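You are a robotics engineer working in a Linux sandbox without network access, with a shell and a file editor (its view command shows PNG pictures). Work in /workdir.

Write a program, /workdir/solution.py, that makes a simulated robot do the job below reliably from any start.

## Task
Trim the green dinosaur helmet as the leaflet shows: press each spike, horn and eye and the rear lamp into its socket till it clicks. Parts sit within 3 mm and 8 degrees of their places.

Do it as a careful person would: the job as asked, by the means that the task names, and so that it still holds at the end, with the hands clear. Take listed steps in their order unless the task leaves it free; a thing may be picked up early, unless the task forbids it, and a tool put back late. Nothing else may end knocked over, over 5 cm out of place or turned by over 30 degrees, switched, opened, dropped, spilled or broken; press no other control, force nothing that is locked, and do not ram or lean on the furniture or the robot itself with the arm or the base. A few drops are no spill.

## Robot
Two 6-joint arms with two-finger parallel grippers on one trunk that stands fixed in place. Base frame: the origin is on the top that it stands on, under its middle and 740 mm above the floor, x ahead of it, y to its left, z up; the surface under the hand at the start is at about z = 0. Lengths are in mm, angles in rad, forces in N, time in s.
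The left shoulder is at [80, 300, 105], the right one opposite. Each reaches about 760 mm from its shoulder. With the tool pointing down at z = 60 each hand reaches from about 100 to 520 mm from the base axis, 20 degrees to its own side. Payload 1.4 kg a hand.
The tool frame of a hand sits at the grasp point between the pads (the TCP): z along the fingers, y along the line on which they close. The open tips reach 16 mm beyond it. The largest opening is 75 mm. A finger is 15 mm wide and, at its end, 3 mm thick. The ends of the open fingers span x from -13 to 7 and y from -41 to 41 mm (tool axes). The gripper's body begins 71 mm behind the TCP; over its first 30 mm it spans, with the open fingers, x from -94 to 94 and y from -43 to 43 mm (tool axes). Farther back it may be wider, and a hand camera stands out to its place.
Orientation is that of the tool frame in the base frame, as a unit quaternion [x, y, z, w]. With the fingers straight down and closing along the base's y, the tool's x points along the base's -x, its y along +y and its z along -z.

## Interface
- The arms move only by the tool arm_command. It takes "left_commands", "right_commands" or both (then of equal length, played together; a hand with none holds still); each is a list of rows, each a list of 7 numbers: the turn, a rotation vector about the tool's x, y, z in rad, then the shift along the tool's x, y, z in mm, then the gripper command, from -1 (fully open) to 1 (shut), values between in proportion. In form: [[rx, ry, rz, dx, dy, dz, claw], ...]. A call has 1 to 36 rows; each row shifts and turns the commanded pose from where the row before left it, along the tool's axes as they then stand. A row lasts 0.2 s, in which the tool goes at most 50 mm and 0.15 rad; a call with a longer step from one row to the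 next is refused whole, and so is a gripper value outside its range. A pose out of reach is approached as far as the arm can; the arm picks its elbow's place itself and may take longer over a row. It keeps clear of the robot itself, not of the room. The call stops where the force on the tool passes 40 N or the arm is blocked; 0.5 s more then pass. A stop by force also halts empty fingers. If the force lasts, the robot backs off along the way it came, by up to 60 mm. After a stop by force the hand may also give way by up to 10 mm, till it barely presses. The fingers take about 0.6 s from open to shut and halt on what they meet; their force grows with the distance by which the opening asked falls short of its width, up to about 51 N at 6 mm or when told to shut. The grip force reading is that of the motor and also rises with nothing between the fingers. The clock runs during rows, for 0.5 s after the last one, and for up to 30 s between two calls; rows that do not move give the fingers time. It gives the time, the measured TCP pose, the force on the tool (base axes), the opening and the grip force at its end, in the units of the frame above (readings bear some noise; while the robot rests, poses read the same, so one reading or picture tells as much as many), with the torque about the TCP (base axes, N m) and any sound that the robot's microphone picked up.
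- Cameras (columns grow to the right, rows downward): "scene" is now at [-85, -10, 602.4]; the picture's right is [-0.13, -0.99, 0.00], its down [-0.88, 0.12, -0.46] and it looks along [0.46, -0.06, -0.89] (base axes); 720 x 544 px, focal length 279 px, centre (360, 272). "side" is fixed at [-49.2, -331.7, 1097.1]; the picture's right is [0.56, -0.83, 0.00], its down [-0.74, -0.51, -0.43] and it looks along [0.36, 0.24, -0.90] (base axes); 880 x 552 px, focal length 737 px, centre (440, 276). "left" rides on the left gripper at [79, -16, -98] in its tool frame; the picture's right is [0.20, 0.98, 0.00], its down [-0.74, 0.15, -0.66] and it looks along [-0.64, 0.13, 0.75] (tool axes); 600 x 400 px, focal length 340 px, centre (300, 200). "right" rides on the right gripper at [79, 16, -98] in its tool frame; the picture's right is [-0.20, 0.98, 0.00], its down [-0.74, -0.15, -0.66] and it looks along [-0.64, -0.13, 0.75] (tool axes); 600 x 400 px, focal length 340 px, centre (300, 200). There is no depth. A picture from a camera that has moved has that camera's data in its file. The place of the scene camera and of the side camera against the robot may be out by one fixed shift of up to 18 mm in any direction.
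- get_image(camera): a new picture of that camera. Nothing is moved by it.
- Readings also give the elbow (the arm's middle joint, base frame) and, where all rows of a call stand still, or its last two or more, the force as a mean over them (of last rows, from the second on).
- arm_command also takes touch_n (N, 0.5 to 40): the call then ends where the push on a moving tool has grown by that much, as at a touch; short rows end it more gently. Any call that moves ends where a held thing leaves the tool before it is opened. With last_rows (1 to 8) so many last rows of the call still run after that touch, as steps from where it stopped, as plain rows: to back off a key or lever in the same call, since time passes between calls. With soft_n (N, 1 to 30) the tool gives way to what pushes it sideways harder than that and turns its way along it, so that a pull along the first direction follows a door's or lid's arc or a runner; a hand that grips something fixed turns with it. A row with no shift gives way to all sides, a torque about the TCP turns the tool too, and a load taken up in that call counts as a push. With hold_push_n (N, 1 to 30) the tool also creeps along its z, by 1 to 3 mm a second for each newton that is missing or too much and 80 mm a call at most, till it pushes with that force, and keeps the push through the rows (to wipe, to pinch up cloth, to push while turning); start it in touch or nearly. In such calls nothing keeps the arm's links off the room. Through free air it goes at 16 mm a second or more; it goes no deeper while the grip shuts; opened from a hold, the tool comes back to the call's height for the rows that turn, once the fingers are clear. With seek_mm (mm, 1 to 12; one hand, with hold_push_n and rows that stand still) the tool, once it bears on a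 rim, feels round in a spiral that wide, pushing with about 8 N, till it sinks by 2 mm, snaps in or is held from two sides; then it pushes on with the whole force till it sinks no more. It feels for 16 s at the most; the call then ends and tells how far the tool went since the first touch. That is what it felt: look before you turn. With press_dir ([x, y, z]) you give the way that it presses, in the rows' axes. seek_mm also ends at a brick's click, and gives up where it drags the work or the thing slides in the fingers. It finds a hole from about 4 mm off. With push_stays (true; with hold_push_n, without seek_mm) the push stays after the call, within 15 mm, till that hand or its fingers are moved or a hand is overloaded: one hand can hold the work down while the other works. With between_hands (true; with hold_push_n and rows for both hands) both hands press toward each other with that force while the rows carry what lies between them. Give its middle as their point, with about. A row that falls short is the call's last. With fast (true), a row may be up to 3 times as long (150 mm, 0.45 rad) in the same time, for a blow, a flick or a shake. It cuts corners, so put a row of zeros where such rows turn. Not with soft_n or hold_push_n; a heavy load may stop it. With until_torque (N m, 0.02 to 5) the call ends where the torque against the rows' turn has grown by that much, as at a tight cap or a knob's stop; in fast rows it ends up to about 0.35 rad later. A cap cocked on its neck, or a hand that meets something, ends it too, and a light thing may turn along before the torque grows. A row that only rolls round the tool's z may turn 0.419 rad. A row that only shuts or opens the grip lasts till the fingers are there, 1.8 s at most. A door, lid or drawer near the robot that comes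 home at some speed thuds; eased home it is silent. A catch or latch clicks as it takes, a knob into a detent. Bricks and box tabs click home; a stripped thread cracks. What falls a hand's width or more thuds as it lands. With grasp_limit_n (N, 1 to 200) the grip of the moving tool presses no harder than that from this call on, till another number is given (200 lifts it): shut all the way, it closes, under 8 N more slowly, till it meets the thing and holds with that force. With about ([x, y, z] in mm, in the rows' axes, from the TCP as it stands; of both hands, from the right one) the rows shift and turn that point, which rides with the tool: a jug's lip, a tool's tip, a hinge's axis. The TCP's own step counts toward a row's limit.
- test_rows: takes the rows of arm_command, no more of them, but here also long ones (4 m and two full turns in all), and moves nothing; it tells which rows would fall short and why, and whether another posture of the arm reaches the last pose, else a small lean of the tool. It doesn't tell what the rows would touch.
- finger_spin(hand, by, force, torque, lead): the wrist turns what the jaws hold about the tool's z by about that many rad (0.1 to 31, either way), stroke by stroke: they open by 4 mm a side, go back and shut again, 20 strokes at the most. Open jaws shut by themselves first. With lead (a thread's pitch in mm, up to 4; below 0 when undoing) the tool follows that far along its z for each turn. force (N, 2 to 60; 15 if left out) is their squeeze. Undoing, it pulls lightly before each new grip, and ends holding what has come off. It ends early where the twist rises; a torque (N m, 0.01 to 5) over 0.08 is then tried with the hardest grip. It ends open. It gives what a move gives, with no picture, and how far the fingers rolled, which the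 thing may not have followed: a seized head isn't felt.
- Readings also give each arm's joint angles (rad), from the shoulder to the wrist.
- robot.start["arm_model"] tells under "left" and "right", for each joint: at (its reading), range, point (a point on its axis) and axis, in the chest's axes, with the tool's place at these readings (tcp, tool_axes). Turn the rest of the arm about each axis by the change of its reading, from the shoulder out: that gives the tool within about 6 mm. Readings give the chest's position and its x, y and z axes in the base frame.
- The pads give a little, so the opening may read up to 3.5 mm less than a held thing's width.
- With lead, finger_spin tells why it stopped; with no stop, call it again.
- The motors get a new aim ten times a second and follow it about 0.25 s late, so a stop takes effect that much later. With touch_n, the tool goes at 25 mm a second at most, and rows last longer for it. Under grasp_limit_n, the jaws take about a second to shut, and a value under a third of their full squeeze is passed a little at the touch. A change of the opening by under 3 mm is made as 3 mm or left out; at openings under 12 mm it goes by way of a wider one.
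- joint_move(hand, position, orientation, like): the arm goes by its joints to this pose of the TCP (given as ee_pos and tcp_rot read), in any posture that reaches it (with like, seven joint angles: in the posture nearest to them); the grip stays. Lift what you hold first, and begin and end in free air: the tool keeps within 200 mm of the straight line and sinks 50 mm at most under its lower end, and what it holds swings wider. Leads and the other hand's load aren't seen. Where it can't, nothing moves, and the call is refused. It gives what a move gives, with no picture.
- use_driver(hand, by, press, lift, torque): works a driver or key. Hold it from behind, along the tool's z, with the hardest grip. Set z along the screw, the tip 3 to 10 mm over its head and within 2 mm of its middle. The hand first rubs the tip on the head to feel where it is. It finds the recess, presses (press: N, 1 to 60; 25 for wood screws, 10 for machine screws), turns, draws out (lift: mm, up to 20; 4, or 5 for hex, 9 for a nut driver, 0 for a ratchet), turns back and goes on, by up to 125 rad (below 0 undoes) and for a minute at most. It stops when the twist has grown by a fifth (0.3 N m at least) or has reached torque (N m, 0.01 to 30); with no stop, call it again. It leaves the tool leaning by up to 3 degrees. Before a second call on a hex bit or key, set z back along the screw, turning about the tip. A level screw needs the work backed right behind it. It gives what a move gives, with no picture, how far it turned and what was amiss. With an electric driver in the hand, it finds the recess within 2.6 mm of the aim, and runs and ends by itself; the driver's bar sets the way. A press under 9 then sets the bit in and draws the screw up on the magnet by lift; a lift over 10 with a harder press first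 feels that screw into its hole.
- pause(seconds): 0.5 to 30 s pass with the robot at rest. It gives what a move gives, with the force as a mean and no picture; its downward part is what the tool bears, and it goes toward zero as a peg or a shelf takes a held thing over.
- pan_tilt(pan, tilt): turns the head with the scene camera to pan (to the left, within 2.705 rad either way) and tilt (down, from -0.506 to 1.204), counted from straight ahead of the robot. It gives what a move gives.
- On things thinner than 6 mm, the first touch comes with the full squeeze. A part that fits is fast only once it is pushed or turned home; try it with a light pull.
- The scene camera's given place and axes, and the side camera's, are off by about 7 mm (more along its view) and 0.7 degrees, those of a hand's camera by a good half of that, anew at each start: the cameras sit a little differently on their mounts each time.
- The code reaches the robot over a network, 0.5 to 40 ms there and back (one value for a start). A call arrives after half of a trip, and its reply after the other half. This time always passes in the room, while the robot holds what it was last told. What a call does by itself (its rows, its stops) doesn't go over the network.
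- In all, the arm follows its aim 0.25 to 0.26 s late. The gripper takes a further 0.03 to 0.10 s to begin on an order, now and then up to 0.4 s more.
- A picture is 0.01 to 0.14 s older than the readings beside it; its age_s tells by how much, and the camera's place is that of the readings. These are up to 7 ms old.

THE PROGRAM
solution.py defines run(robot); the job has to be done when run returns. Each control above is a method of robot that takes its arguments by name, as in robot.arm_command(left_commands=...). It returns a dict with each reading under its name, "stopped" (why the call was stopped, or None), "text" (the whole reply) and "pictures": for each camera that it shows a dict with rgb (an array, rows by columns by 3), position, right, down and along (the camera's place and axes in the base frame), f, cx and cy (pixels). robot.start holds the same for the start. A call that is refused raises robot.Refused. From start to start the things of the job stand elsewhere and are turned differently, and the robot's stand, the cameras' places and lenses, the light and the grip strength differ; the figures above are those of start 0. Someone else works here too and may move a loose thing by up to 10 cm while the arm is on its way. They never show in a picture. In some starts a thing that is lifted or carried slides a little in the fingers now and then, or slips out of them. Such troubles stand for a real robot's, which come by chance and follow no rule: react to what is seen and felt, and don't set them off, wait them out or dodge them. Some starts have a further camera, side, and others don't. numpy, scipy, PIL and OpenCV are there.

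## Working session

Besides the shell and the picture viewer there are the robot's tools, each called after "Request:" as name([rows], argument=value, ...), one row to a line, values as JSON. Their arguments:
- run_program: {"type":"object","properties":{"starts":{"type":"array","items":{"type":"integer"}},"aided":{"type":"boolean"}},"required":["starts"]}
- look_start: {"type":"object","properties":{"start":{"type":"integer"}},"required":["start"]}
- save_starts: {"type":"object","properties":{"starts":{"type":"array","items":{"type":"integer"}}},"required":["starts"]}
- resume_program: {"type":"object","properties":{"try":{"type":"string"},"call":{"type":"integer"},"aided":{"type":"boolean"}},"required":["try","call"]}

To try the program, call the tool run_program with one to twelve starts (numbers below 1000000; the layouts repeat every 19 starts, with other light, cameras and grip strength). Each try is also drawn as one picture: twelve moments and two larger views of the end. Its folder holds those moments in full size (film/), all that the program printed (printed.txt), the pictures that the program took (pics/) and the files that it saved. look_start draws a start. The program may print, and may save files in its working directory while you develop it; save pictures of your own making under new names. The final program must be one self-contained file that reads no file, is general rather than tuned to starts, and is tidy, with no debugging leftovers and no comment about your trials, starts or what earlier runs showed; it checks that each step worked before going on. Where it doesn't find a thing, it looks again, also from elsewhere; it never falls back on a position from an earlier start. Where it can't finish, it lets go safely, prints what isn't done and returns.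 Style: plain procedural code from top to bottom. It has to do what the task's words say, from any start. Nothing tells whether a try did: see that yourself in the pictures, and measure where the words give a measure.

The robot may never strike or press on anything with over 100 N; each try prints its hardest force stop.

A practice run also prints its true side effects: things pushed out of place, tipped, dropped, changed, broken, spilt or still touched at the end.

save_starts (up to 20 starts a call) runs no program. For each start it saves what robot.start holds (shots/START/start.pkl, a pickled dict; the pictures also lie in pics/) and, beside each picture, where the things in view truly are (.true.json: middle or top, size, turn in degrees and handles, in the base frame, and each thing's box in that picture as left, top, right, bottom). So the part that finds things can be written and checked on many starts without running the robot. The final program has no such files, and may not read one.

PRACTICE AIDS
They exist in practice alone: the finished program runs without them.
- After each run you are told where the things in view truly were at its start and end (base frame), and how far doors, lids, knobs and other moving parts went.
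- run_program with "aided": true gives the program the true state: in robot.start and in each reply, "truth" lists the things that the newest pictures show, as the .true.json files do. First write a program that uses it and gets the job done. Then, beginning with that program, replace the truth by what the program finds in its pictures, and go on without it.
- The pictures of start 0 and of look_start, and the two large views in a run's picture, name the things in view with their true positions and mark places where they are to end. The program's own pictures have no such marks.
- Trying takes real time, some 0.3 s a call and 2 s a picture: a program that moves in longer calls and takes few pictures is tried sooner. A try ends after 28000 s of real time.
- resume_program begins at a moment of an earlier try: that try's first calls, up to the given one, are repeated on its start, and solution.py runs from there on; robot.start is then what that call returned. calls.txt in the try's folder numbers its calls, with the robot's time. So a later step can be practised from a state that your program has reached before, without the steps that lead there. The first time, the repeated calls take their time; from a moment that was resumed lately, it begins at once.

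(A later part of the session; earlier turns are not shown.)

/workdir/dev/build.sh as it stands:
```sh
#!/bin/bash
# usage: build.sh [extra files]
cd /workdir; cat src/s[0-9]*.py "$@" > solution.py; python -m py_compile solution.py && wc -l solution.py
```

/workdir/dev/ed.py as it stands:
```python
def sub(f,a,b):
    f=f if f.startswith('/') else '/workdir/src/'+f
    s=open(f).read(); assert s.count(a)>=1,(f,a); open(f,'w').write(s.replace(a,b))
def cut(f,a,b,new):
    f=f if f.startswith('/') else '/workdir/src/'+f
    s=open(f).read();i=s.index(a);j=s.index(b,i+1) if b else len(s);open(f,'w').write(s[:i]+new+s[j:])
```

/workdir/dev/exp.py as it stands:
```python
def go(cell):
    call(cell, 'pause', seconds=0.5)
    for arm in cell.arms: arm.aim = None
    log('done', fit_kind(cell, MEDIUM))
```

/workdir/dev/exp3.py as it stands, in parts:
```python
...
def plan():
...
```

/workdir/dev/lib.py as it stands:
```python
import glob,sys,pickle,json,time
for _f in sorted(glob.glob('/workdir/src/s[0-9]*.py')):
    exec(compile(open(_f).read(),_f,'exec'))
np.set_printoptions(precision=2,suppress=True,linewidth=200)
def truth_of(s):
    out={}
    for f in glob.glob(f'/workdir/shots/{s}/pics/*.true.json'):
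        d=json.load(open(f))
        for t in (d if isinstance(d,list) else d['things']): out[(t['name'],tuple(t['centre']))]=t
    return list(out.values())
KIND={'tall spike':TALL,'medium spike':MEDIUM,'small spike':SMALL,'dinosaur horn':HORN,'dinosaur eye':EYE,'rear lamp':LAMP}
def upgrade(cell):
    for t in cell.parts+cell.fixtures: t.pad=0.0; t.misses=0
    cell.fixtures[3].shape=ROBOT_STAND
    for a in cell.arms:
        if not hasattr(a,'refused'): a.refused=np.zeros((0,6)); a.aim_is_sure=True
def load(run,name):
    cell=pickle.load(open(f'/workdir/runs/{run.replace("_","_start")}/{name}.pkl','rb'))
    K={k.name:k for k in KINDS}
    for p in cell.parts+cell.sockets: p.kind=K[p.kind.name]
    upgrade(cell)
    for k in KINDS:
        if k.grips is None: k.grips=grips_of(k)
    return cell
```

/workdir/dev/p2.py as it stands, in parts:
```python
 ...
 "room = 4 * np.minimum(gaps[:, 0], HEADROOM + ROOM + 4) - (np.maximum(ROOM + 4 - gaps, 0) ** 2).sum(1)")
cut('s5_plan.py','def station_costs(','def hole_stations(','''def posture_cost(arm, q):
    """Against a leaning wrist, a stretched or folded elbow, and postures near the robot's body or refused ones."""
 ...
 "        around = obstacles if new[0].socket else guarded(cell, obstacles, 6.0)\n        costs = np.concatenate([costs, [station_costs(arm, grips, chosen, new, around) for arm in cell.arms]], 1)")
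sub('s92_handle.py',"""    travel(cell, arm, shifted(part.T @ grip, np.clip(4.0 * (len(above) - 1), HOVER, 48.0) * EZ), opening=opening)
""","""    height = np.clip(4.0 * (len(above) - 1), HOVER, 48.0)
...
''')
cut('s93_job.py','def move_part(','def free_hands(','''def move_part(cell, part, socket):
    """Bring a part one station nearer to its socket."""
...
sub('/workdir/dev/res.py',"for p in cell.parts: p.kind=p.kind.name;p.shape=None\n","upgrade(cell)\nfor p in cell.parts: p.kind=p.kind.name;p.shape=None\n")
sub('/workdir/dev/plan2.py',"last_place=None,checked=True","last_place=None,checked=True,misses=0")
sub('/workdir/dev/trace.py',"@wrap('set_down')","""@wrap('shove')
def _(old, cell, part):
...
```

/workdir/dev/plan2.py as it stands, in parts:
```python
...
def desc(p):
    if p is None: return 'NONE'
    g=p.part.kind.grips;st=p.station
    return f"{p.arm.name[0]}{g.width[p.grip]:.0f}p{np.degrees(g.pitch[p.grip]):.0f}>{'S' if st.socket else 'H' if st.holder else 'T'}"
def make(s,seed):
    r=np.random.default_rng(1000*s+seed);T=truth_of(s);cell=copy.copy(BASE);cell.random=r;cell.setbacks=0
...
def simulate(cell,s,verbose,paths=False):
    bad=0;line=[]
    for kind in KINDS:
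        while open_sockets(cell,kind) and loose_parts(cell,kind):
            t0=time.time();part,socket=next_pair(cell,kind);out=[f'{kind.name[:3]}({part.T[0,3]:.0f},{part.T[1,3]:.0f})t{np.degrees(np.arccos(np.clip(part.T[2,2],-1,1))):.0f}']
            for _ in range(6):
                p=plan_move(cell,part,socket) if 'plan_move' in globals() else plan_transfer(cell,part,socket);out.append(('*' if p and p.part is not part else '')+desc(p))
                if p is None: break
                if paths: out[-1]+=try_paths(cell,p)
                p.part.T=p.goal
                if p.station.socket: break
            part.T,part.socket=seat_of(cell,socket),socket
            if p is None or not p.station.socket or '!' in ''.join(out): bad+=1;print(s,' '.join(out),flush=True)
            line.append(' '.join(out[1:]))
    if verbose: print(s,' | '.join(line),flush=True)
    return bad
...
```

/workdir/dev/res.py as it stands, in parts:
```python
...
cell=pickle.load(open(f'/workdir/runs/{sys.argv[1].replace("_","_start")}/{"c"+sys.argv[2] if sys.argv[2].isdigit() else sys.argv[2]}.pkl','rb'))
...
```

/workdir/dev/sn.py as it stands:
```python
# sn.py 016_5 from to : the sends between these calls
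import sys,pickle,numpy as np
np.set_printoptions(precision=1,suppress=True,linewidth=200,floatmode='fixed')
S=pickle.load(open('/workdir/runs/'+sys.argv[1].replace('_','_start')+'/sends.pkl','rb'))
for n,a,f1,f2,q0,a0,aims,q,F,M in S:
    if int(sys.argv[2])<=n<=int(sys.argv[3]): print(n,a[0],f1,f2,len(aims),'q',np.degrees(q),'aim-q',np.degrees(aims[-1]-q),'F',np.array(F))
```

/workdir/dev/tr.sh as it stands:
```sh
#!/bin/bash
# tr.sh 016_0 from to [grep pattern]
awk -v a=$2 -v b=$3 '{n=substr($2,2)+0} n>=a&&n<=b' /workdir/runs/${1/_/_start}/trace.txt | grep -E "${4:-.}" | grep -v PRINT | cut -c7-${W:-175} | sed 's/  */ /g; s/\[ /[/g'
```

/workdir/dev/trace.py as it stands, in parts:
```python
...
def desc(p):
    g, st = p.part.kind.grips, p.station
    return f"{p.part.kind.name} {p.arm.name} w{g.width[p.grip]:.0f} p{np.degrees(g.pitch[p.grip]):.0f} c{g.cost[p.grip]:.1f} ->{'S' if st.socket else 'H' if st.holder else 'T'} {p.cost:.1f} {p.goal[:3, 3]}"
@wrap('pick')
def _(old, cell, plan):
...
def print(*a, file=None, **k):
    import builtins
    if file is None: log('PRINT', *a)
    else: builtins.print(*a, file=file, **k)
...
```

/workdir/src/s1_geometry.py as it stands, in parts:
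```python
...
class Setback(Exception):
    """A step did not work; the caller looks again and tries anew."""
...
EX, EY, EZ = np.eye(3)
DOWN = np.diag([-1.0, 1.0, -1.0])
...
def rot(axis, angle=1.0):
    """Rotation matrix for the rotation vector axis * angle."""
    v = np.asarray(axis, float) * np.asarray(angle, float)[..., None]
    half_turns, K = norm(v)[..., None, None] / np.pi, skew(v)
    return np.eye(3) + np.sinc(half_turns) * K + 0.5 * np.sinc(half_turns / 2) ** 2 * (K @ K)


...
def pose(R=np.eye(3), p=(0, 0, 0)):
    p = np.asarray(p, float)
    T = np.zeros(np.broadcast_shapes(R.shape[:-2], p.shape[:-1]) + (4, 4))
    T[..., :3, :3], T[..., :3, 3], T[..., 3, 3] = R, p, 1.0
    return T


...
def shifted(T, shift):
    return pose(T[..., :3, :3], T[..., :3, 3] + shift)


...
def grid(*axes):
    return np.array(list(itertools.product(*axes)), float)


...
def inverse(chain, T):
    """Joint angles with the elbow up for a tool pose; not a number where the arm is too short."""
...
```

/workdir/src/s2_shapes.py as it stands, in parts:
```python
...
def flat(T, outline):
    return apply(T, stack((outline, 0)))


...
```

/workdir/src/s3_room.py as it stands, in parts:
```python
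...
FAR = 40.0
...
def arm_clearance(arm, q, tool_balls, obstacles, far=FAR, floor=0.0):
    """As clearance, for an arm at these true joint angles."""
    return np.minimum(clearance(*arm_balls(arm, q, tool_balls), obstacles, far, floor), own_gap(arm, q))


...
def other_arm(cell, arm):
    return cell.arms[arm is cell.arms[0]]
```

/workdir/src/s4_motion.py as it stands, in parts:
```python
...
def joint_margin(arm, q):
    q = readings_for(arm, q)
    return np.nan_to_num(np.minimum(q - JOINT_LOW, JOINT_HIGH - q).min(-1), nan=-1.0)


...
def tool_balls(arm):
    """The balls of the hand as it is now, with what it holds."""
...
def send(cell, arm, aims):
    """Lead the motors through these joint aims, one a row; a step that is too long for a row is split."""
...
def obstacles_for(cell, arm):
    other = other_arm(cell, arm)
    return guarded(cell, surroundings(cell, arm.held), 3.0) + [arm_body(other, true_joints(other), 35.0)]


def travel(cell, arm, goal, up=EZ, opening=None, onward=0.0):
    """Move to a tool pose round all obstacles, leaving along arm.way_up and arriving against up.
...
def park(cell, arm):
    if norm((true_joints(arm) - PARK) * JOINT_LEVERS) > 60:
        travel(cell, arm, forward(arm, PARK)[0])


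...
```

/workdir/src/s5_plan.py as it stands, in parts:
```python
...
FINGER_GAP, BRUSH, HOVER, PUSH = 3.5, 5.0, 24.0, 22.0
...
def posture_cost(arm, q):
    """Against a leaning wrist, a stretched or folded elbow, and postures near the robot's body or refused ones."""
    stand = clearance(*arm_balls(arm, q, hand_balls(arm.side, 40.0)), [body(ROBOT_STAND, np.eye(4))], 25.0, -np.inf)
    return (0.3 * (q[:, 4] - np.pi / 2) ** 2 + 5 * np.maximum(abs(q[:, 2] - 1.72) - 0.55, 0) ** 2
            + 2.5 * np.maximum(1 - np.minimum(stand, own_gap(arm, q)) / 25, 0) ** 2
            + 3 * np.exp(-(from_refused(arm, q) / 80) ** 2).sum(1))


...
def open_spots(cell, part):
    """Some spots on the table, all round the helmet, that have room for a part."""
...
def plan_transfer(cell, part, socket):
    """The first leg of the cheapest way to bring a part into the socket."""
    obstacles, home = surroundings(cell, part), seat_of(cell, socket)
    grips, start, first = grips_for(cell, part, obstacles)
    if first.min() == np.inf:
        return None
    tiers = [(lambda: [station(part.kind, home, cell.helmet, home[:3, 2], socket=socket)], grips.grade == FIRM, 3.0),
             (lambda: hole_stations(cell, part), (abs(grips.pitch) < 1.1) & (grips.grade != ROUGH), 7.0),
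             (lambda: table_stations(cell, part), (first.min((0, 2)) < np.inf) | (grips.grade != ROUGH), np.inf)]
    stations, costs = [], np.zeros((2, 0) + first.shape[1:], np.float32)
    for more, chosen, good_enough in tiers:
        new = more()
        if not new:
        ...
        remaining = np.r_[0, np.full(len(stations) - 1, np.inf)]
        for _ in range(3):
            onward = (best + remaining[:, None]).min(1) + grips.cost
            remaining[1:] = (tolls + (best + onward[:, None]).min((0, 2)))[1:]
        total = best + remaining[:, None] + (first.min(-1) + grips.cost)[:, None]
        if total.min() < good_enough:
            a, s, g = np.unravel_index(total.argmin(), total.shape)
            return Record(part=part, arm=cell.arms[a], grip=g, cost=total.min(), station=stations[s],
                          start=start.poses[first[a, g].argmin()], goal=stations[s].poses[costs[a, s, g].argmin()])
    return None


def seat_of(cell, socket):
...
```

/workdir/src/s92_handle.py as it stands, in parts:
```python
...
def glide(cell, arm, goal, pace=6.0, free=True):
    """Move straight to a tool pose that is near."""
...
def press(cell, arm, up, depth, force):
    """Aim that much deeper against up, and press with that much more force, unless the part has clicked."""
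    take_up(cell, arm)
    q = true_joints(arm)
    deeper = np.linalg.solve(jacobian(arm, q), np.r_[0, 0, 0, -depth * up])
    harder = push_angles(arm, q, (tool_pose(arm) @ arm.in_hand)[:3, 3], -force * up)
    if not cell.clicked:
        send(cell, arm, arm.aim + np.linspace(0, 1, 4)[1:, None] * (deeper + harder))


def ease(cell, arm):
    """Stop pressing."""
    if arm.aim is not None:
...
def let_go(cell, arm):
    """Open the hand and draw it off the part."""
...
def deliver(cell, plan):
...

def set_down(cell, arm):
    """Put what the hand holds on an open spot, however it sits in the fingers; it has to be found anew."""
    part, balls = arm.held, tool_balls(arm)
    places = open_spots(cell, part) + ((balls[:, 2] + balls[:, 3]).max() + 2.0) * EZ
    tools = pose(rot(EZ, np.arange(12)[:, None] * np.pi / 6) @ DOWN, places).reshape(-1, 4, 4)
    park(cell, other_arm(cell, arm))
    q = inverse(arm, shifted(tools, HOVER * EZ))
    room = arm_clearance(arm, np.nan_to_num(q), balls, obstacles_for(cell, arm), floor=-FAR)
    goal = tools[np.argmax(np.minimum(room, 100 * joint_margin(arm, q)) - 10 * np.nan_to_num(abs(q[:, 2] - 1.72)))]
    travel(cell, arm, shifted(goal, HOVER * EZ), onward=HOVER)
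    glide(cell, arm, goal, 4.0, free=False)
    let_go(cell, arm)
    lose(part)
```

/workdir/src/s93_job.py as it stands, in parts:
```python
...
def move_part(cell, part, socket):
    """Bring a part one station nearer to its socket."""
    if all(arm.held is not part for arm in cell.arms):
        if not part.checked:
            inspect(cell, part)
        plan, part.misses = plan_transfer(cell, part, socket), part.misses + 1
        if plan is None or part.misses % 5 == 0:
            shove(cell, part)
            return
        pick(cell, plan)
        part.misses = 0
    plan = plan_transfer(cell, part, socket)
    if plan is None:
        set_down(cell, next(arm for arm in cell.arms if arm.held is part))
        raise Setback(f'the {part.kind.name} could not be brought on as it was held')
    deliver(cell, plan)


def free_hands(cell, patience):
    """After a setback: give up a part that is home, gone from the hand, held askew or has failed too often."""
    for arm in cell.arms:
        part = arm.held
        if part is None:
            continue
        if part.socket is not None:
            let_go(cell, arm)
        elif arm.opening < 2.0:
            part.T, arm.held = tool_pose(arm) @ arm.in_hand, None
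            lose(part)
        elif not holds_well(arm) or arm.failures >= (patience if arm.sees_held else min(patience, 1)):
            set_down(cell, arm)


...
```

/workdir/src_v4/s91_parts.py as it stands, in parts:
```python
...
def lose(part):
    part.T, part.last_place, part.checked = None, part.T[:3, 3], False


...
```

```bash
cd /workdir/dev; cat > p3.py <<'E'
from ed import *
sub('s5_plan.py','''goal=stations[s].poses[costs[a, s, g].argmin()])
    return None
''','''goal=stations[s].poses[costs[a, s, g].argmin()])
    a, g, turn = np.unravel_index(np.argmin(first + grips.cost[:, None]), first.shape)
    return Record(part=part, arm=cell.arms[a], grip=g, cost=30.0, station=None, start=start.poses[turn])
''')
sub('s5_plan.py','''    """The first leg of the cheapest way to bring a part into the socket."""''','''    """The first leg of the cheapest way to bring a part into the socket.

    Gives None where the part can't be gripped, and a leg without a station where no grip leads on.
    """''')
cut('s93_job.py','''    plan = plan_transfer(cell, part, socket)
    if plan is None:
        set_down''','def free_hands(','''    plan = plan_transfer(cell, part, socket)
    if plan.station is None:
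        set_down(cell, plan.arm)
    else:
        deliver(cell, plan)


''')
cut('s92_handle.py','def set_down(',None,'''def set_down(cell, arm):
    """Put what the hand holds on an open spot, however it sits in the fingers; the hand leans, so a blade falls flat."""
    part, balls = arm.held, tool_balls(arm)
    turns = grid(np.arange(12) * np.pi / 6, (0.0,) if part.kind.round else (-0.7, 0.7))
    R = rot(EZ, turns[:, 0]) @ rot(EX, turns[:, 1]) @ DOWN
    heights = 1.0 - (R[:, 2] @ balls[:, :3].T - balls[:, 3]).min(1)
    tools = pose(R, open_spots(cell, part)[:, None] + heights[:, None] * EZ).reshape(-1, 4, 4)
    park(cell, other_arm(cell, arm))
    q = np.array([inverse(arm, shifted(tools, -back * tools[:, :3, 2])) for back in (0, HOVER)])
    keep = np.flatnonzero(joint_margin(arm, q).min(0) > 0.08)
    if not len(keep):
        raise Setback(f'no spot to put the {part.kind.name} down')
    room = arm_clearance(arm, q[:, keep], balls, obstacles_for(cell, arm), 25.0, -FAR).min(0)
    goal = tools[keep[np.argmax(room - 6 * posture_cost(arm, q[0, keep]))]]
    travel(cell, arm, shifted(goal, -HOVER * goal[:3, 2]), -goal[:3, 2], onward=HOVER)
    glide(cell, arm, goal, 4.0, free=False)
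    let_go(cell, arm)
    lose(part)
''')
sub('s92_handle.py','''    if not cell.clicked:
        send(cell, arm, arm.aim + np.linspace(0, 1, 4)[1:, None] * (deeper + harder))
''','''    try:
        if not cell.clicked:
            send(cell, arm, arm.aim + np.linspace(0, 1, 4)[1:, None] * (deeper + harder))
    except Setback as setback:
        print('While pressing:', setback)
''')
sub('/workdir/dev/trace.py',"""    g, st = p.part.kind.grips, p.station
""","""    g, st = p.part.kind.grips, p.station
    if st is None: return f"{p.part.kind.name} {p.arm.name} w{g.width[p.grip]:.0f} p{np.degrees(g.pitch[p.grip]):.0f} c{g.cost[p.grip]:.1f} ->X"
""")
sub('/workdir/dev/plan2.py',"    g=p.part.kind.grips;st=p.station\n","    g=p.part.kind.grips;st=p.station\n    if st is None: return 'NOROUTE'\n")
sub('/workdir/dev/plan2.py',"                if p is None: break\n","                if p is None or p.station is None: p=None;break\n")
E
python p3.py; python res.py 018_25 349 dev/exp.py | tail -c 60
```

```text
py'], returncode=0, stdout='2340 solution.py\n', stderr='')
```

Request:
resume_program(try="018_start25", call=351)

```text
start 25: the program ran to its end; ended at 1088 s after 33 calls; force stops 0; side effects: none; picture: runs/023_start25/film.png
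truly, at the start (base frame, mm): small spike middle [171.0, 222.0, 6.0], turned -138.0 degrees; medium spike middle [140.0, -591.0, 6.0], turned 118.0 degrees; tall spike middle [308.0, 30.0, 33.0], turned -90.0 degrees; tall spike middle [233.0, -510.0, 33.0], turned -90.0 degrees; medium spike middle [126.0, 142.0, 6.0], turned -62.0 degrees; small spike middle [280.0, -313.0, 6.0], turned 71.0 degrees; dinosaur horn middle [286.0, -23.0, 25.0], turned -135.0 degrees; dinosaur horn middle [188.0, -383.0, 25.0], turned -136.0 degrees; dinosaur eye middle [274.0, 220.0, 16.0], turned -158.0 degrees; dinosaur eye middle [74.0, -496.0, 16.0], turned 17.0 degrees; rear lamp middle [381.0, 159.0, 11.0], turned -104.0 degrees; dinosaur helmet middle [270.0, -170.0, 78.0], turned -90.0 degrees; leaflet middle [530.0, -474.0, 133.0], turned -95.0 degrees
truly, at the end (base frame, mm): small spike middle [171.0, 222.0, 6.0], turned -138.0 degrees; medium spike middle [208.0, -171.0, 138.0], turned 89.0 degrees; tall spike middle [276.0, -171.0, 157.0], turned -91.0 degrees; tall spike middle [240.0, -171.0, 154.0], turned -91.0 degrees; medium spike middle [310.0, -171.0, 147.0], turned -91.0 degrees; small spike middle [280.0, -313.0, 6.0], turned 71.0 degrees; dinosaur horn middle [286.0, -23.0, 25.0], turned -135.0 degrees; dinosaur horn middle [188.0, -383.0, 25.0], turned -136.0 degrees; dinosaur eye middle [274.0, 220.0, 16.0], turned -158.0 degrees; dinosaur eye middle [74.0, -496.0, 16.0], turned 17.0 degrees; rear lamp middle [381.0, 159.0, 11.0], turned -104.0 degrees; dinosaur helmet middle [270.0, -171.0, 78.0], turned -90.0 degrees
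real 72 sim 1088 clicked 4
```

```bash
cd /workdir; W=150 dev/tr.sh 023_25 0 9999 'PICK|DELIVER|SETBACK|HEARD|inspect|STOP|search|SHOVE|shoved|Error|done|TAP|SETDOWN'
```

```text
#350 DELIVER medium spike right w12 p5 c0.0 ->S 0.2 [215.2 -167.1 129.3]
#371 TAP from [-0.0 -0.0 4.0] read [0.2 -0.7 -8.8] seen [-0.0 -0.3 -8.2] W
#377 HEARD ['heard: snap']
#382 done True
```

```bash
cd /workdir/dev; sed -n 360,364p ../runs/022_start25/calls.txt; python res.py 022_25 360 dev/exp.py | tail -c 60
```

```text
360 1074.1 s test_rows
361 1075.8 s arm_command
362 1075.8 s get_image
363 1079.6 s test_rows
364 1082.7 s arm_command
py'], returncode=0, stdout='2340 solution.py\n', stderr='')
```

Request:
resume_program(try="022_start25", call=362)

```text
start 25: the program ran to its end; ended at 2377 s after 899 calls; force stops 0; side effects: dino spike2 is still touched; picture: runs/024_start25/film.png
truly, at the start (base frame, mm): small spike middle [171.0, 222.0, 6.0], turned -138.0 degrees; medium spike middle [140.0, -591.0, 6.0], turned 118.0 degrees; tall spike middle [308.0, 30.0, 33.0], turned -90.0 degrees; tall spike middle [233.0, -510.0, 33.0], turned -90.0 degrees; medium spike middle [126.0, 142.0, 6.0], turned -62.0 degrees; small spike middle [280.0, -313.0, 6.0], turned 71.0 degrees; dinosaur horn middle [286.0, -23.0, 25.0], turned -135.0 degrees; dinosaur horn middle [188.0, -383.0, 25.0], turned -136.0 degrees; dinosaur eye middle [274.0, 220.0, 16.0], turned -158.0 degrees; dinosaur eye middle [74.0, -496.0, 16.0], turned 17.0 degrees; rear lamp middle [381.0, 159.0, 11.0], turned -104.0 degrees; dinosaur helmet middle [270.0, -170.0, 78.0], turned -90.0 degrees; leaflet middle [530.0, -474.0, 133.0], turned -95.0 degrees
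truly, at the end (base frame, mm): small spike middle [171.0, 222.0, 6.0], turned -138.0 degrees; medium spike middle [188.0, -170.0, 162.0], turned -90.0 degrees; tall spike middle [312.0, -137.0, 157.0], turned -96.0 degrees; tall spike middle [277.0, -133.0, 154.0], turned -97.0 degrees; medium spike middle [346.0, -141.0, 147.0], turned -97.0 degrees; small spike middle [280.0, -313.0, 6.0], turned 79.0 degrees; dinosaur horn middle [255.0, -32.0, 9.0], turned 119.0 degrees; dinosaur horn middle [188.0, -383.0, 25.0], turned -136.0 degrees; dinosaur eye middle [274.0, 220.0, 16.0], turned -158.0 degrees; dinosaur eye middle [74.0, -496.0, 16.0], turned 17.0 degrees; rear lamp middle [381.0, 159.0, 11.0], turned -104.0 degrees; dinosaur helmet middle [307.0, -136.0, 78.0], turned -96.0 degrees
real 2021 sim 2377 clicked 3
```

```bash
cd /workdir; W=150 dev/tr.sh 024_25 0 9999 'PICK|DELIVER|SETBACK|HEARD|inspect|STOP|search|SHOVE|shoved|Error|done|TAP|SETDOWN'
```

```text
#361 SHOVE medium spike [441.3 -236.4 17.8]
#365 SETBACK the medium spike is not where it was
#372 SETBACK the medium spike is not where it was
#381 inspect medium spike [146.1 -321.7 6.0] tilt 90 moved [-1.0 1.7 -0.1]
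#381 PICK medium spike right w44 p65 c2.0 ->T 16.8 [225.4 -649.3 6.0]
#390 STOP stopped in row 4 (right hand): the held thing left the tool; the commanded pose is now the measured one
#390 SETBACK the right arm was stopped: stopped in row 4 (right hand): the held thing left the tool; the commanded pose is now the measured one
#394 SETBACK a place is out of sight of both hands
#394 SETBACK a place is out of sight of both hands
#394 SETBACK a place is out of sight of both hands
#394 SETBACK a place is out of sight of both hands
#394 SETBACK a place is out of sight of both hands
#397 search [295.0 -375.0 24.0]
#406 inspect medium spike [145.3 -328.7 5.9] tilt 91 moved [-0.9 -0.4 -0.1]
#406 PICK medium spike right w44 p240 c2.0 ->T 32.5 [225.4 -649.3 6.0]
#419 DELIVER medium spike right w44 p240 c2.0 ->T 12.0 [225.4 -649.3 6.0]
#438 inspect medium spike [226.5 -648.7 6.2] tilt 90 moved [-1.1 0.9 -2.3]
#438 PICK medium spike right w27 p-45 c2.0 ->H 5.4 [234.1 -505.2 17.7]
#448 DELIVER medium spike right w27 p-45 c2.0 ->H 5.0 [234.1 -505.2 17.7]
#459 TAP from [-0.0 -0.0 4.1] read [0.2 1.5 -10.8] seen [-0.0 1.7 -9.3] -
#464 PICK medium spike right w12 p-5 c0.0 ->S 0.4 [215.2 -167.1 129.3]
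#474 DELIVER medium spike right w12 p-5 c0.0 ->S 1.7 [215.2 -167.1 129.3]
#483 SETBACK the hole is not to be seen
#484 DELIVER medium spike right w12 p-5 c0.0 ->H 3.0 [308.5 -364.9 17.7]
#499 TAP from [0.0 0.0 4.1] read [1.0 -0.2 -11.5] seen [1.0 -0.3 -11.2] -
#504 PICK medium spike right w12 p10 c0.1 ->S 0.3 [215.2 -167.1 129.3]
#514 DELIVER medium spike right w12 p10 c0.1 ->S 2.0 [215.2 -167.1 129.3]
#522 SETBACK the hole is not to be seen
#523 DELIVER medium spike right w12 p10 c0.1 ->H 3.9 [234.0 101.0 18.0]
#529 SETBACK no free way for the left arm
#544 TAP from [-0.0 0.0 4.0] read [-0.6 -0.1 -10.1] seen [-0.3 -1.0 -10.3] -
#552 PICK medium spike right w12 p5 c0.0 ->S 0.8 [215.2 -167.1 129.3]
#563 DELIVER medium spike right w12 p5 c0.0 ->S 0.9 [215.2 -167.1 129.3]
#571 SETBACK the hole is not to be seen
#572 DELIVER medium spike right w12 p5 c0.0 ->H 3.3 [308.5 -364.9 17.7]
#587 TAP from [0.0 -0.0 4.0] read [-0.5 0.8 -11.8] seen [-0.1 -0.7 -11.6] -
#592 PICK medium spike right w12 p0 c0.1 ->S 0.5 [215.2 -167.1 129.3]
#602 DELIVER medium spike right w12 p0 c0.1 ->S 1.1 [215.2 -167.1 129.3]
#610 SETBACK the hole is not to be seen
#611 DELIVER medium spike right w12 p0 c0.1 ->S 2.9 [215.2 -167.1 129.3]
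#621 SETBACK the hole is not to be seen
#622 DELIVER medium spike right w12 p0 c0.1 ->H 2.8 [308.5 -364.9 17.7]
#635 TAP from [0.0 0.0 4.1] read [0.7 0.8 -11.0] seen [0.6 0.3 -10.8] -
#640 PICK medium spike right w12 p15 c0.0 ->S 0.3 [215.2 -167.1 129.3]
#650 DELIVER medium spike right w12 p15 c0.0 ->S 0.6 [215.2 -167.1 129.3]
#658 SETBACK the hole is not to be seen
#659 DELIVER medium spike right w12 p15 c0.0 ->S 3.0 [215.2 -167.1 129.3]
#669 SETBACK the hole is not to be seen
#670 DELIVER medium spike right w12 p15 c0.0 ->H 3.6 [234.1 -505.2 17.7]
#685 TAP from [0.0 0.0 4.0] read [-1.4 -0.3 -11.0] seen [-1.6 -0.1 -10.8] -
#690 PICK medium spike right w12 p10 c0.1 ->S 0.4 [215.2 -167.1 129.3]
#702 DELIVER medium spike right w12 p10 c0.1 ->S 0.9 [215.2 -167.1 129.3]
#710 SETBACK the hole is not to be seen
#711 DELIVER medium spike right w12 p10 c0.1 ->H 3.4 [234.0 101.0 18.0]
#729 TAP from [0.0 0.0 4.0] read [-1.1 1.7 -10.3] seen [-0.5 -0.6 -10.8] -
#737 PICK medium spike right w12 p5 c0.1 ->S 0.6 [215.2 -167.1 129.3]
#750 DELIVER medium spike right w12 p5 c0.1 ->S 0.8 [215.2 -167.1 129.3]
#758 SETBACK the hole is not to be seen
#759 DELIVER medium spike right w12 p5 c0.1 ->H 3.9 [234.1 -505.2 17.7]
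#764 STOP stopped in row 18 (right hand): the held thing left the tool; the commanded pose is now the measured one
#764 SETBACK the right arm was stopped: stopped in row 18 (right hand): the held thing left the tool; the commanded pose is now the measured one
#768 search [250.0 -510.0 24.0]
#774 inspect medium spike [265.7 -505.3 24.1] tilt 90 moved [-0.5 -1.0 0.2]
#774 PICK medium spike right w27 p85 c0.6 ->T 10.1 [210.7 -645.4 6.0]
#786 DELIVER medium spike right w27 p85 c0.6 ->T 9.1 [230.8 -640.0 6.0]
#802 inspect medium spike [227.9 -638.7 6.2] tilt 88 moved [-2.8 1.0 -1.7]
#802 PICK medium spike right w27 p-45 c2.0 ->H 6.0 [234.1 -505.2 17.7]
#811 DELIVER medium spike right w27 p-45 c2.0 ->H 6.6 [234.1 -505.2 17.7]
#828 TAP from [-0.0 -0.0 4.0] read [0.6 -0.8 -3.9] seen [0.1 -1.2 -10.4] W
#837 PICK medium spike right w12 p20 c0.0 ->S 0.4 [215.2 -167.1 129.3]
#850 DELIVER medium spike right w12 p20 c0.0 ->S 1.5 [215.2 -167.1 129.3]
#858 SETBACK the hole is not to be seen
#859 DELIVER medium spike right w12 p20 c0.0 ->H 4.0 [308.5 -364.9 17.7]
#877 TAP from [0.0 0.0 3.9] read [-0.7 -1.1 -10.4] seen [-0.4 -0.7 -10.6] -
#885 PICK medium spike right w12 p10 c0.0 ->S 0.2 [215.2 -167.1 129.3]
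#895 DELIVER medium spike right w12 p10 c0.0 ->S 1.4 [215.2 -167.1 129.3]
#903 SETBACK the hole is not to be seen
#904 DELIVER medium spike right w12 p10 c0.0 ->H 2.9 [234.0 101.0 18.0]
#912 SETBACK the left arm fell short
#914 SETBACK something holds the left arm back
#922 TAP from [0.0 -0.0 4.1] read [-0.7 0.7 -10.5] seen [-0.5 -0.4 -10.5] -
#931 PICK medium spike right w12 p25 c0.1 ->S 0.4 [215.2 -167.1 129.3]
#941 DELIVER medium spike right w12 p25 c0.1 ->S 2.4 [215.2 -167.1 129.3]
#949 SETBACK the hole is not to be seen
#950 DELIVER medium spike right w12 p25 c0.1 ->H 4.0 [234.0 101.0 18.0]
#971 TAP from [-0.0 0.0 4.0] read [2.1 1.2 -0.4] seen [2.8 0.2 0.6] W
#980 TAP from [-1.1 -0.1 4.4] read [-1.8 0.3 -10.7] seen [-1.1 1.3 -10.5] -
#988 PICK medium spike right w12 p10 c0.1 ->S 0.5 [215.2 -167.1 129.3]
#1001 DELIVER medium spike right w12 p10 c0.1 ->S 0.5 [215.2 -167.1 129.3]
#1009 SETBACK the hole is not to be seen
#1010 DELIVER medium spike right w12 p10 c0.1 ->S 3.2 [215.2 -167.1 129.3]
#1020 SETBACK the hole is not to be seen
#1021 DELIVER medium spike right w12 p10 c0.1 ->H 3.9 [234.1 -505.2 17.7]
#1034 TAP from [0.0 0.0 4.1] read [-1.4 -0.2 -11.2] seen [-1.9 -0.4 -11.4] -
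#1039 PICK medium spike right w12 p15 c0.1 ->S 0.3 [215.2 -167.1 129.3]
#1050 DELIVER medium spike right w12 p15 c0.1 ->S 2.2 [215.2 -167.1 129.3]
#1058 SETBACK the hole is not to be seen
#1059 DELIVER medium spike right w12 p15 c0.1 ->S 2.7 [215.2 -167.1 129.3]
#1069 SETBACK the hole is not to be seen
#1070 DELIVER medium spike right w12 p15 c0.1 ->H 4.4 [234.1 -505.2 17.7]
#1083 TAP from [0.0 0.0 4.0] read [-1.6 0.1 -11.1] seen [-1.4 -0.1 -11.0] -
#1088 PICK medium spike right w12 p-5 c0.0 ->S 0.7 [215.2 -167.1 129.3]
#1098 DELIVER medium spike right w12 p-5 c0.0 ->S 3.9 [215.2 -167.1 129.3]
#1106 SETBACK the hole is not to be seen
#1107 DELIVER medium spike right w12 p-5 c0.0 ->H 4.7 [308.8 -434.9 17.7]
#1121 TAP from [0.0 -0.0 4.1] read [1.7 0.1 -11.3] seen [0.7 0.7 -11.2] -
#1126 PICK medium spike right w12 p20 c0.0 ->S 0.3 [215.2 -167.1 129.3]
#1139 DELIVER medium spike right w12 p20 c0.0 ->S 1.7 [215.2 -167.1 129.3]
#1147 SETBACK the hole is not to be seen
#1148 DELIVER medium spike right w12 p20 c0.0 ->H 4.5 [309.2 31.3 18.1]
#1168 TAP from [0.0 -0.0 4.0] read [-2.0 0.9 -11.2] seen [-2.4 -0.5 -10.7] -
#1177 PICK medium spike right w12 p15 c0.1 ->S 0.5 [215.2 -167.1 129.3]
#1188 DELIVER medium spike right w12 p15 c0.1 ->S 2.5 [215.2 -167.1 129.3]
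#1196 SETBACK the hole is not to be seen
#1197 DELIVER medium spike right w12 p15 c0.1 ->S 2.3 [215.2 -167.1 129.3]
#1207 SETBACK the hole is not to be seen
#1208 DELIVER medium spike right w12 p15 c0.1 ->H 3.9 [234.0 101.0 18.0]
#1229 TAP from [0.0 0.0 4.0] read [-1.2 0.9 -10.4] seen [-0.6 0.2 -10.8] -
#1237 PICK medium spike right w12 p25 c0.1 ->S 0.5 [215.2 -167.1 129.3]
#1250 DELIVER medium spike right w12 p25 c0.1 ->S 1.9 [215.2 -167.1 129.3]
#1258 SETBACK the hole is not to be seen
#1259 done False
```

View /workdir/runs/024_start25/film.png

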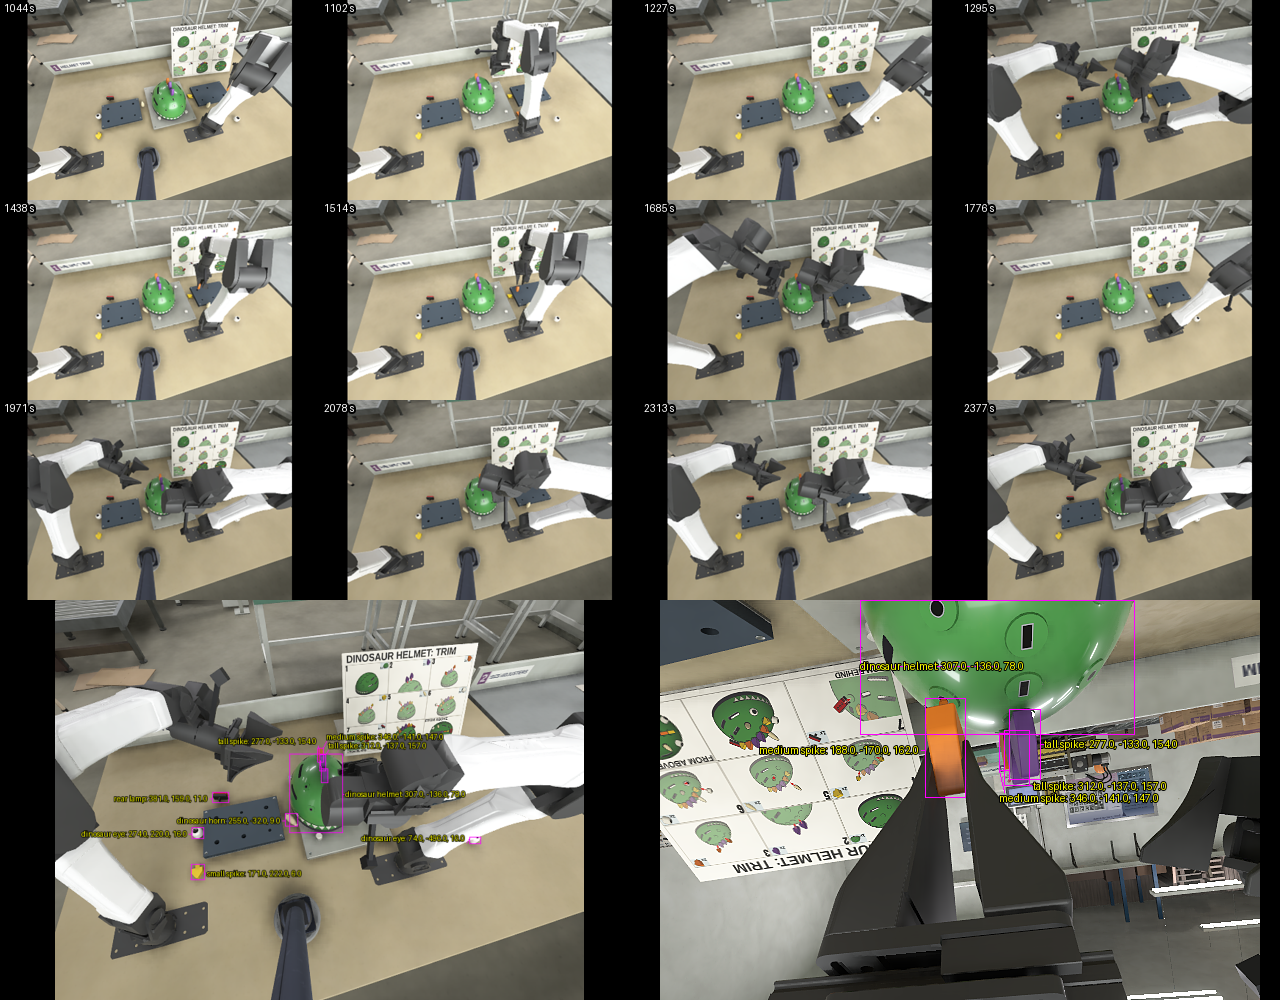

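```bash
cd /workdir; W=170 dev/tr.sh 024_25 360 400 | head -50; python dev/sn.py 024_25 361 404 | cut -c1-140; ls runs/024_start25/pics | head -12
```

```text
#361 SHOVE medium spike [441.3 -236.4 17.8]
#365 anchor blue 0.52/33 hand [0.3 -0.0 -0.1][0.0 2.4 -1.6] thing 
#365 anchor orange 0.06/73 hand [0.0 0.0 0.0][0.0 0.0 0.0] thing [0.0 0.0 0.0][0.0 0.0 0.0] ov1
#365 SETBACK the medium spike is not where it was
#372 examine medium spike 0.14 [420.5 -246.4 13.5] ov2
#372 examine medium spike 0.65 [147.0 -323.4 6.0] ov3
#372 examine eye 0.22 [204.7 -321.1 19.6] ov4
#372 examine horn 0.47 [108.3 -373.1 8.5] ov5
#372 examine horn 0.40 [425.0 -255.9 27.0] ov6
#372 SETBACK the medium spike is not where it was
#381 examine medium spike 0.71 [146.1 -321.7 6.0] ov7
#381 inspect medium spike [146.1 -321.7 6.0] tilt 90 moved [-1.0 1.7 -0.1]
#381 PICK medium spike right w44 p65 c2.0 ->T 16.8 [225.4 -649.3 6.0]
#385 anchor blue 0.62/16 hand [0.0 0.0 0.0][0.0 0.0 0.0] thing ov8
#385 anchor orange 0.76/78 hand [-0.0 0.0 0.0][-0.3 0.3 0.9] thing [0.3 0.1 -0.6][0.1 -0.3 -0.1] ov9
#387 anchor blue 0.52/13 hand [0.0 0.0 0.0][0.0 0.0 0.0] thing ov10
#387 anchor orange 0.63/94 hand [0.0 -0.0 -0.0][-0.3 0.4 0.1] thing [0.1 0.1 -0.0][0.1 -0.2 -0.0] ov11
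#388 settle 1 0.9
#390 STOP stopped in row 4 (right hand): the held thing left the tool; the commanded pose is now the measured one
#390 SETBACK the right arm was stopped: stopped in row 4 (right hand): the held thing left the tool; the commanded pose is now the measured one
#394 SETBACK a place is out of sight of both hands
#394 SETBACK a place is out of sight of both hands
#394 SETBACK a place is out of sight of both hands
#394 SETBACK a place is out of sight of both hands
#394 SETBACK a place is out of sight of both hands
#397 search [295.0 -375.0 24.0]
#397 examine medium spike 0.74 [146.1 -328.3 6.0] ov12
#397 examine eye 0.21 [321.8 -345.4 32.9] ov13
#397 examine horn 0.38 [298.5 -547.8 26.7] ov14
#397 examine horn 0.59 [88.0 -279.3 9.6] ov15
#397 examine horn 0.38 [208.4 -295.0 12.5] ov16
364 r travel follow 6 q [-4.5 20.0 99.4 59.8 81.0 94.2] aim-q [-0.1  1.1  0.2 -0.2  0.4 -0.3] F [-0.7  0.1  1.0]
366 r travel follow 3 q [-4.5 18.2 95.0 65.7 81.2 94.0] aim-q [-0.1 -0.5 -1.1  0.7  0.2 -0.2] F [-0.4  0.8 -0.9]
368 r travel follow 5 q [-12.6  20.3  96.6  65.1  64.1  84.5] aim-q [-0.3  0.5  0.5  0.0 -0.6 -0.5] F [-0.7 -0.2  1.2]
371 r travel follow 7 q [  2.5  27.1  78.0  81.1  87.7 103.0] aim-q [ 0.4  0.8 -0.9  0.6  0.6  0.5] F [-1.0  0.3 -0.5]
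374 r travel follow 22 q [-16.8  -4.9 123.8  82.5  84.1 -31.3] aim-q [-0.2  0.5  0.2 -0.2 -0.2 -0.3] F [0.2 0.0 1.1]
376 r travel follow 1 q [-16.7  -5.4 123.1  83.5  84.1 -31.3] aim-q [-0.3 -0.6 -0.9  0.6 -0.2 -0.3] F [-0.1 -0.6 -1.6]
378 r travel follow 15 q [-34.3 -20.2  88.1  58.9  90.8  -1.1] aim-q [-0.1 -0.3 -0.8 -0.4  0.2  0.6] F [ 0.2  0.8 -1.2]
380 r travel follow 16 q [-29.0   5.8 123.2  81.9  89.0  36.8] aim-q [ 0.3  0.7  0.3 -0.4  0.2  0.1] F [-0.3 -0.4 -0.4]
382 r travel follow 2 q [-28.9   3.5 119.2  86.7  89.2  37.0] aim-q [ 0.1 -0.5 -0.5  0.4  0.1  0.0] F [ 0.4 -0.2 -0.5]
384 r travel follow 10 q [-32.5  -4.3 131.7  78.4  82.8  17.1] aim-q [-0.1  0.4  0.3 -0.5 -0.3 -0.3] F [0.2 0.1 0.4]
386 r glide follow 7 q [-32.9   0.4 136.8  68.8  82.7  16.9] aim-q [-0.2  0.3  0.3 -0.4 -0.3 -0.2] F [0.4 0.2 1.2]
388 r glide follow 3 q [-33.2   2.5 138.1  65.5  82.7  16.8] aim-q [-0.1  0.4  0.4 -0.6 -0.3 -0.1] F [0.3 0.3 2.7]
389 r pick set_opening 1 q [-33.3   2.5 138.2  65.4  82.5  16.7] aim-q [ 0.1  0.4  0.3 -0.5 -0.1  0.1] F [0.3 0.7 0.9]
390 r glide follow 4 q [-33.2  -1.3 134.8  72.0  82.5  16.8] aim-q [-0.0 -0.5 -0.6  0.4 -0.1 -0.1] F [ 0.9 -1.1 -0.6]
392 r travel follow 4 q [-33.0  -4.6 130.2  79.5  82.5  16.9] aim-q [-0.1 -0.5 -0.4  0.3  0.1 -0.1] F [-0.5 -0.1 -1.9]
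394 r travel follow 16 q [-34.1 -19.9  87.7  59.0  91.0  -0.7] aim-q [-0.2 -0.5 -0.5 -0.5  0.1 -0.4] F [ 0.4  0.3 -1.3]
396 r travel follow 21 q [-61.3 -11.6 119.4  79.2  56.3  69.8] aim-q [-0.1  0.1  0.6  0.2 -0.6  0.5] F [-0.1 -0.5  0.1]
399 r travel follow 24 q [-32.1  -5.0 124.2  83.0  79.8 -30.2] aim-q [ 0.4  0.3  0.4 -0.4  0.3  0.1] F [ 0.9 -1.5 -0.5]
401 r travel follow 1 q [-32.1  -5.6 123.6  84.0  79.9 -30.2] aim-q [ 0.3 -0.4 -0.8  0.3  0.2  0.1] F [ 0.2 -0.3 -1.1]
403 r travel follow 14 q [-34.5 -20.2  88.1  58.5  90.5  -0.9] aim-q [ 0.2 -0.2 -0.6 -0.3  0.4  0.5] F [-0.7  0.2 -1.5]
1002_right.json
1002_right.png
1006_right.json
1006_right.png
1007_left.json
1007_left.png
1014_right.json
1014_right.png
1017_right.json
1017_right.png
1018_left.json
1018_left.png
```

```bash
cd /workdir; wc -l src/*.py; ls dev runs | head -80; cat dev/why.py; cat dev/lib.py
```

```text
   166 src/s1_geometry.py
   190 src/s2_shapes.py
   134 src/s3_room.py
   299 src/s4_motion.py
   196 src/s5_plan.py
   117 src/s6_views.py
   163 src/s7_match.py
    57 src/s8_calibrate.py
   197 src/s90_fixtures.py
   203 src/s91_parts.py
   356 src/s92_handle.py
   112 src/s93_job.py
  2190 total
dev:
ana.py
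ba1.py
ba2.pkl
ba2.py
ba3.pkl
ba3.py
build.sh
c1.py
c2.py
c3.pkl
c3.py
c4.py
c5.py
clr.py
col.py
col2.py
d1.py
d2.py
d3.py
d4.py
e1.py
e10.py
e11.py
e12.py
e13.py
e14.py
e15.py
ed.py
exp.py
exp1.py
exp2.py
exp3.py
exp4.py
exp5.py
exp6.py
f1.py
f2.py
f3.py
f4.py
f5.py
fing.py
g1.py
g2.py
g3.py
geo1.py
kin.py
l1.py
l2.py
l3.py
lib.py
m1.py
ov.py
p1.py
p2.py
p3.py
p4.py
pics.py
plan1.py
plan2.py
plan3.py
plan4.py
probe.py
q1.py
r1.py
replay.py
res.py
s1.py
s2.py
self1.py
self2.py
self3.py
self4.py
shapefit.py
sm.py
sn.py
spy.py
t1.py
t2.py
t3.py
from lib import *
def why(cell,part,top=3):
    obstacles=surroundings(cell,part); grips,start,first=grips_for(cell,part,obstacles)
    names=['helmet','jig','leaf','stand','tray0','tray1']+[p.kind.name for p in obstacles[6:]]
    for a,arm in enumerate(cell.arms):
        tot=first[a]+grips.cost[:,None]; order=np.argsort(tot.ravel())
        print(arm.name,np.isfinite(tot).sum())
        seen=set()
        for o in order[:np.isfinite(tot).sum()]:
            g,k=np.unravel_index(o,tot.shape); key=(round(grips.width[g]),round(grips.pitch[g]*2),k//4)
            if key in seen: continue
            seen.add(key)
            if len(seen)>top: break
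            T=start.poses[k]@grips.T[g]; q=inverse(arm,np.array([T,shifted(T,HOVER*EZ)]))
            gaps=gaps_apart(arm,q,grip_balls(arm,grips.width[g]),[[t] for t in obstacles],20.).min(0)
            print(f'  w{grips.width[g]:.0f} p{np.degrees(grips.pitch[g]):.0f} {tot[g,k]:.1f} post {posture_cost(arm,q[:1])[0]:.1f}',np.degrees(q[0]).round(0),{n:round(float(v)) for n,v in zip(['floor','own']+names,gaps) if v<15})
if __name__=='__main__':
  for run,name,kind in (('018_22','c208',MEDIUM),('018_30','c565',HORN)):
    cell=load(run,name)
    for a in cell.arms: a.q=readings_for(a,PARK); a.base=calibrated_base(a.side,a.errors)
    why(cell,loose_parts(cell,kind)[0],4)
import glob,sys,pickle,json,time
for _f in sorted(glob.glob('/workdir/src/s[0-9]*.py')):
    exec(compile(open(_f).read(),_f,'exec'))
np.set_printoptions(precision=2,suppress=True,linewidth=200)
def truth_of(s):
    out={}
    for f in glob.glob(f'/workdir/shots/{s}/pics/*.true.json'):
        d=json.load(open(f))
        for t in (d if isinstance(d,list) else d['things']): out[(t['name'],tuple(t['centre']))]=t
    return list(out.values())
KIND={'tall spike':TALL,'medium spike':MEDIUM,'small spike':SMALL,'dinosaur horn':HORN,'dinosaur eye':EYE,'rear lamp':LAMP}
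def upgrade(cell):
    for t in cell.parts+cell.fixtures: t.pad=0.0; t.misses=0
    cell.fixtures[3].shape=ROBOT_STAND
    for a in cell.arms:
        if not hasattr(a,'refused'): a.refused=np.zeros((0,6)); a.aim_is_sure=True
def load(run,name):
    cell=pickle.load(open(f'/workdir/runs/{run.replace("_","_start")}/{name}.pkl','rb'))
    K={k.name:k for k in KINDS}
    for p in cell.parts+cell.sockets: p.kind=K[p.kind.name]
    upgrade(cell)
    for k in KINDS:
        if k.grips is None: k.grips=grips_of(k)
    return cell
```

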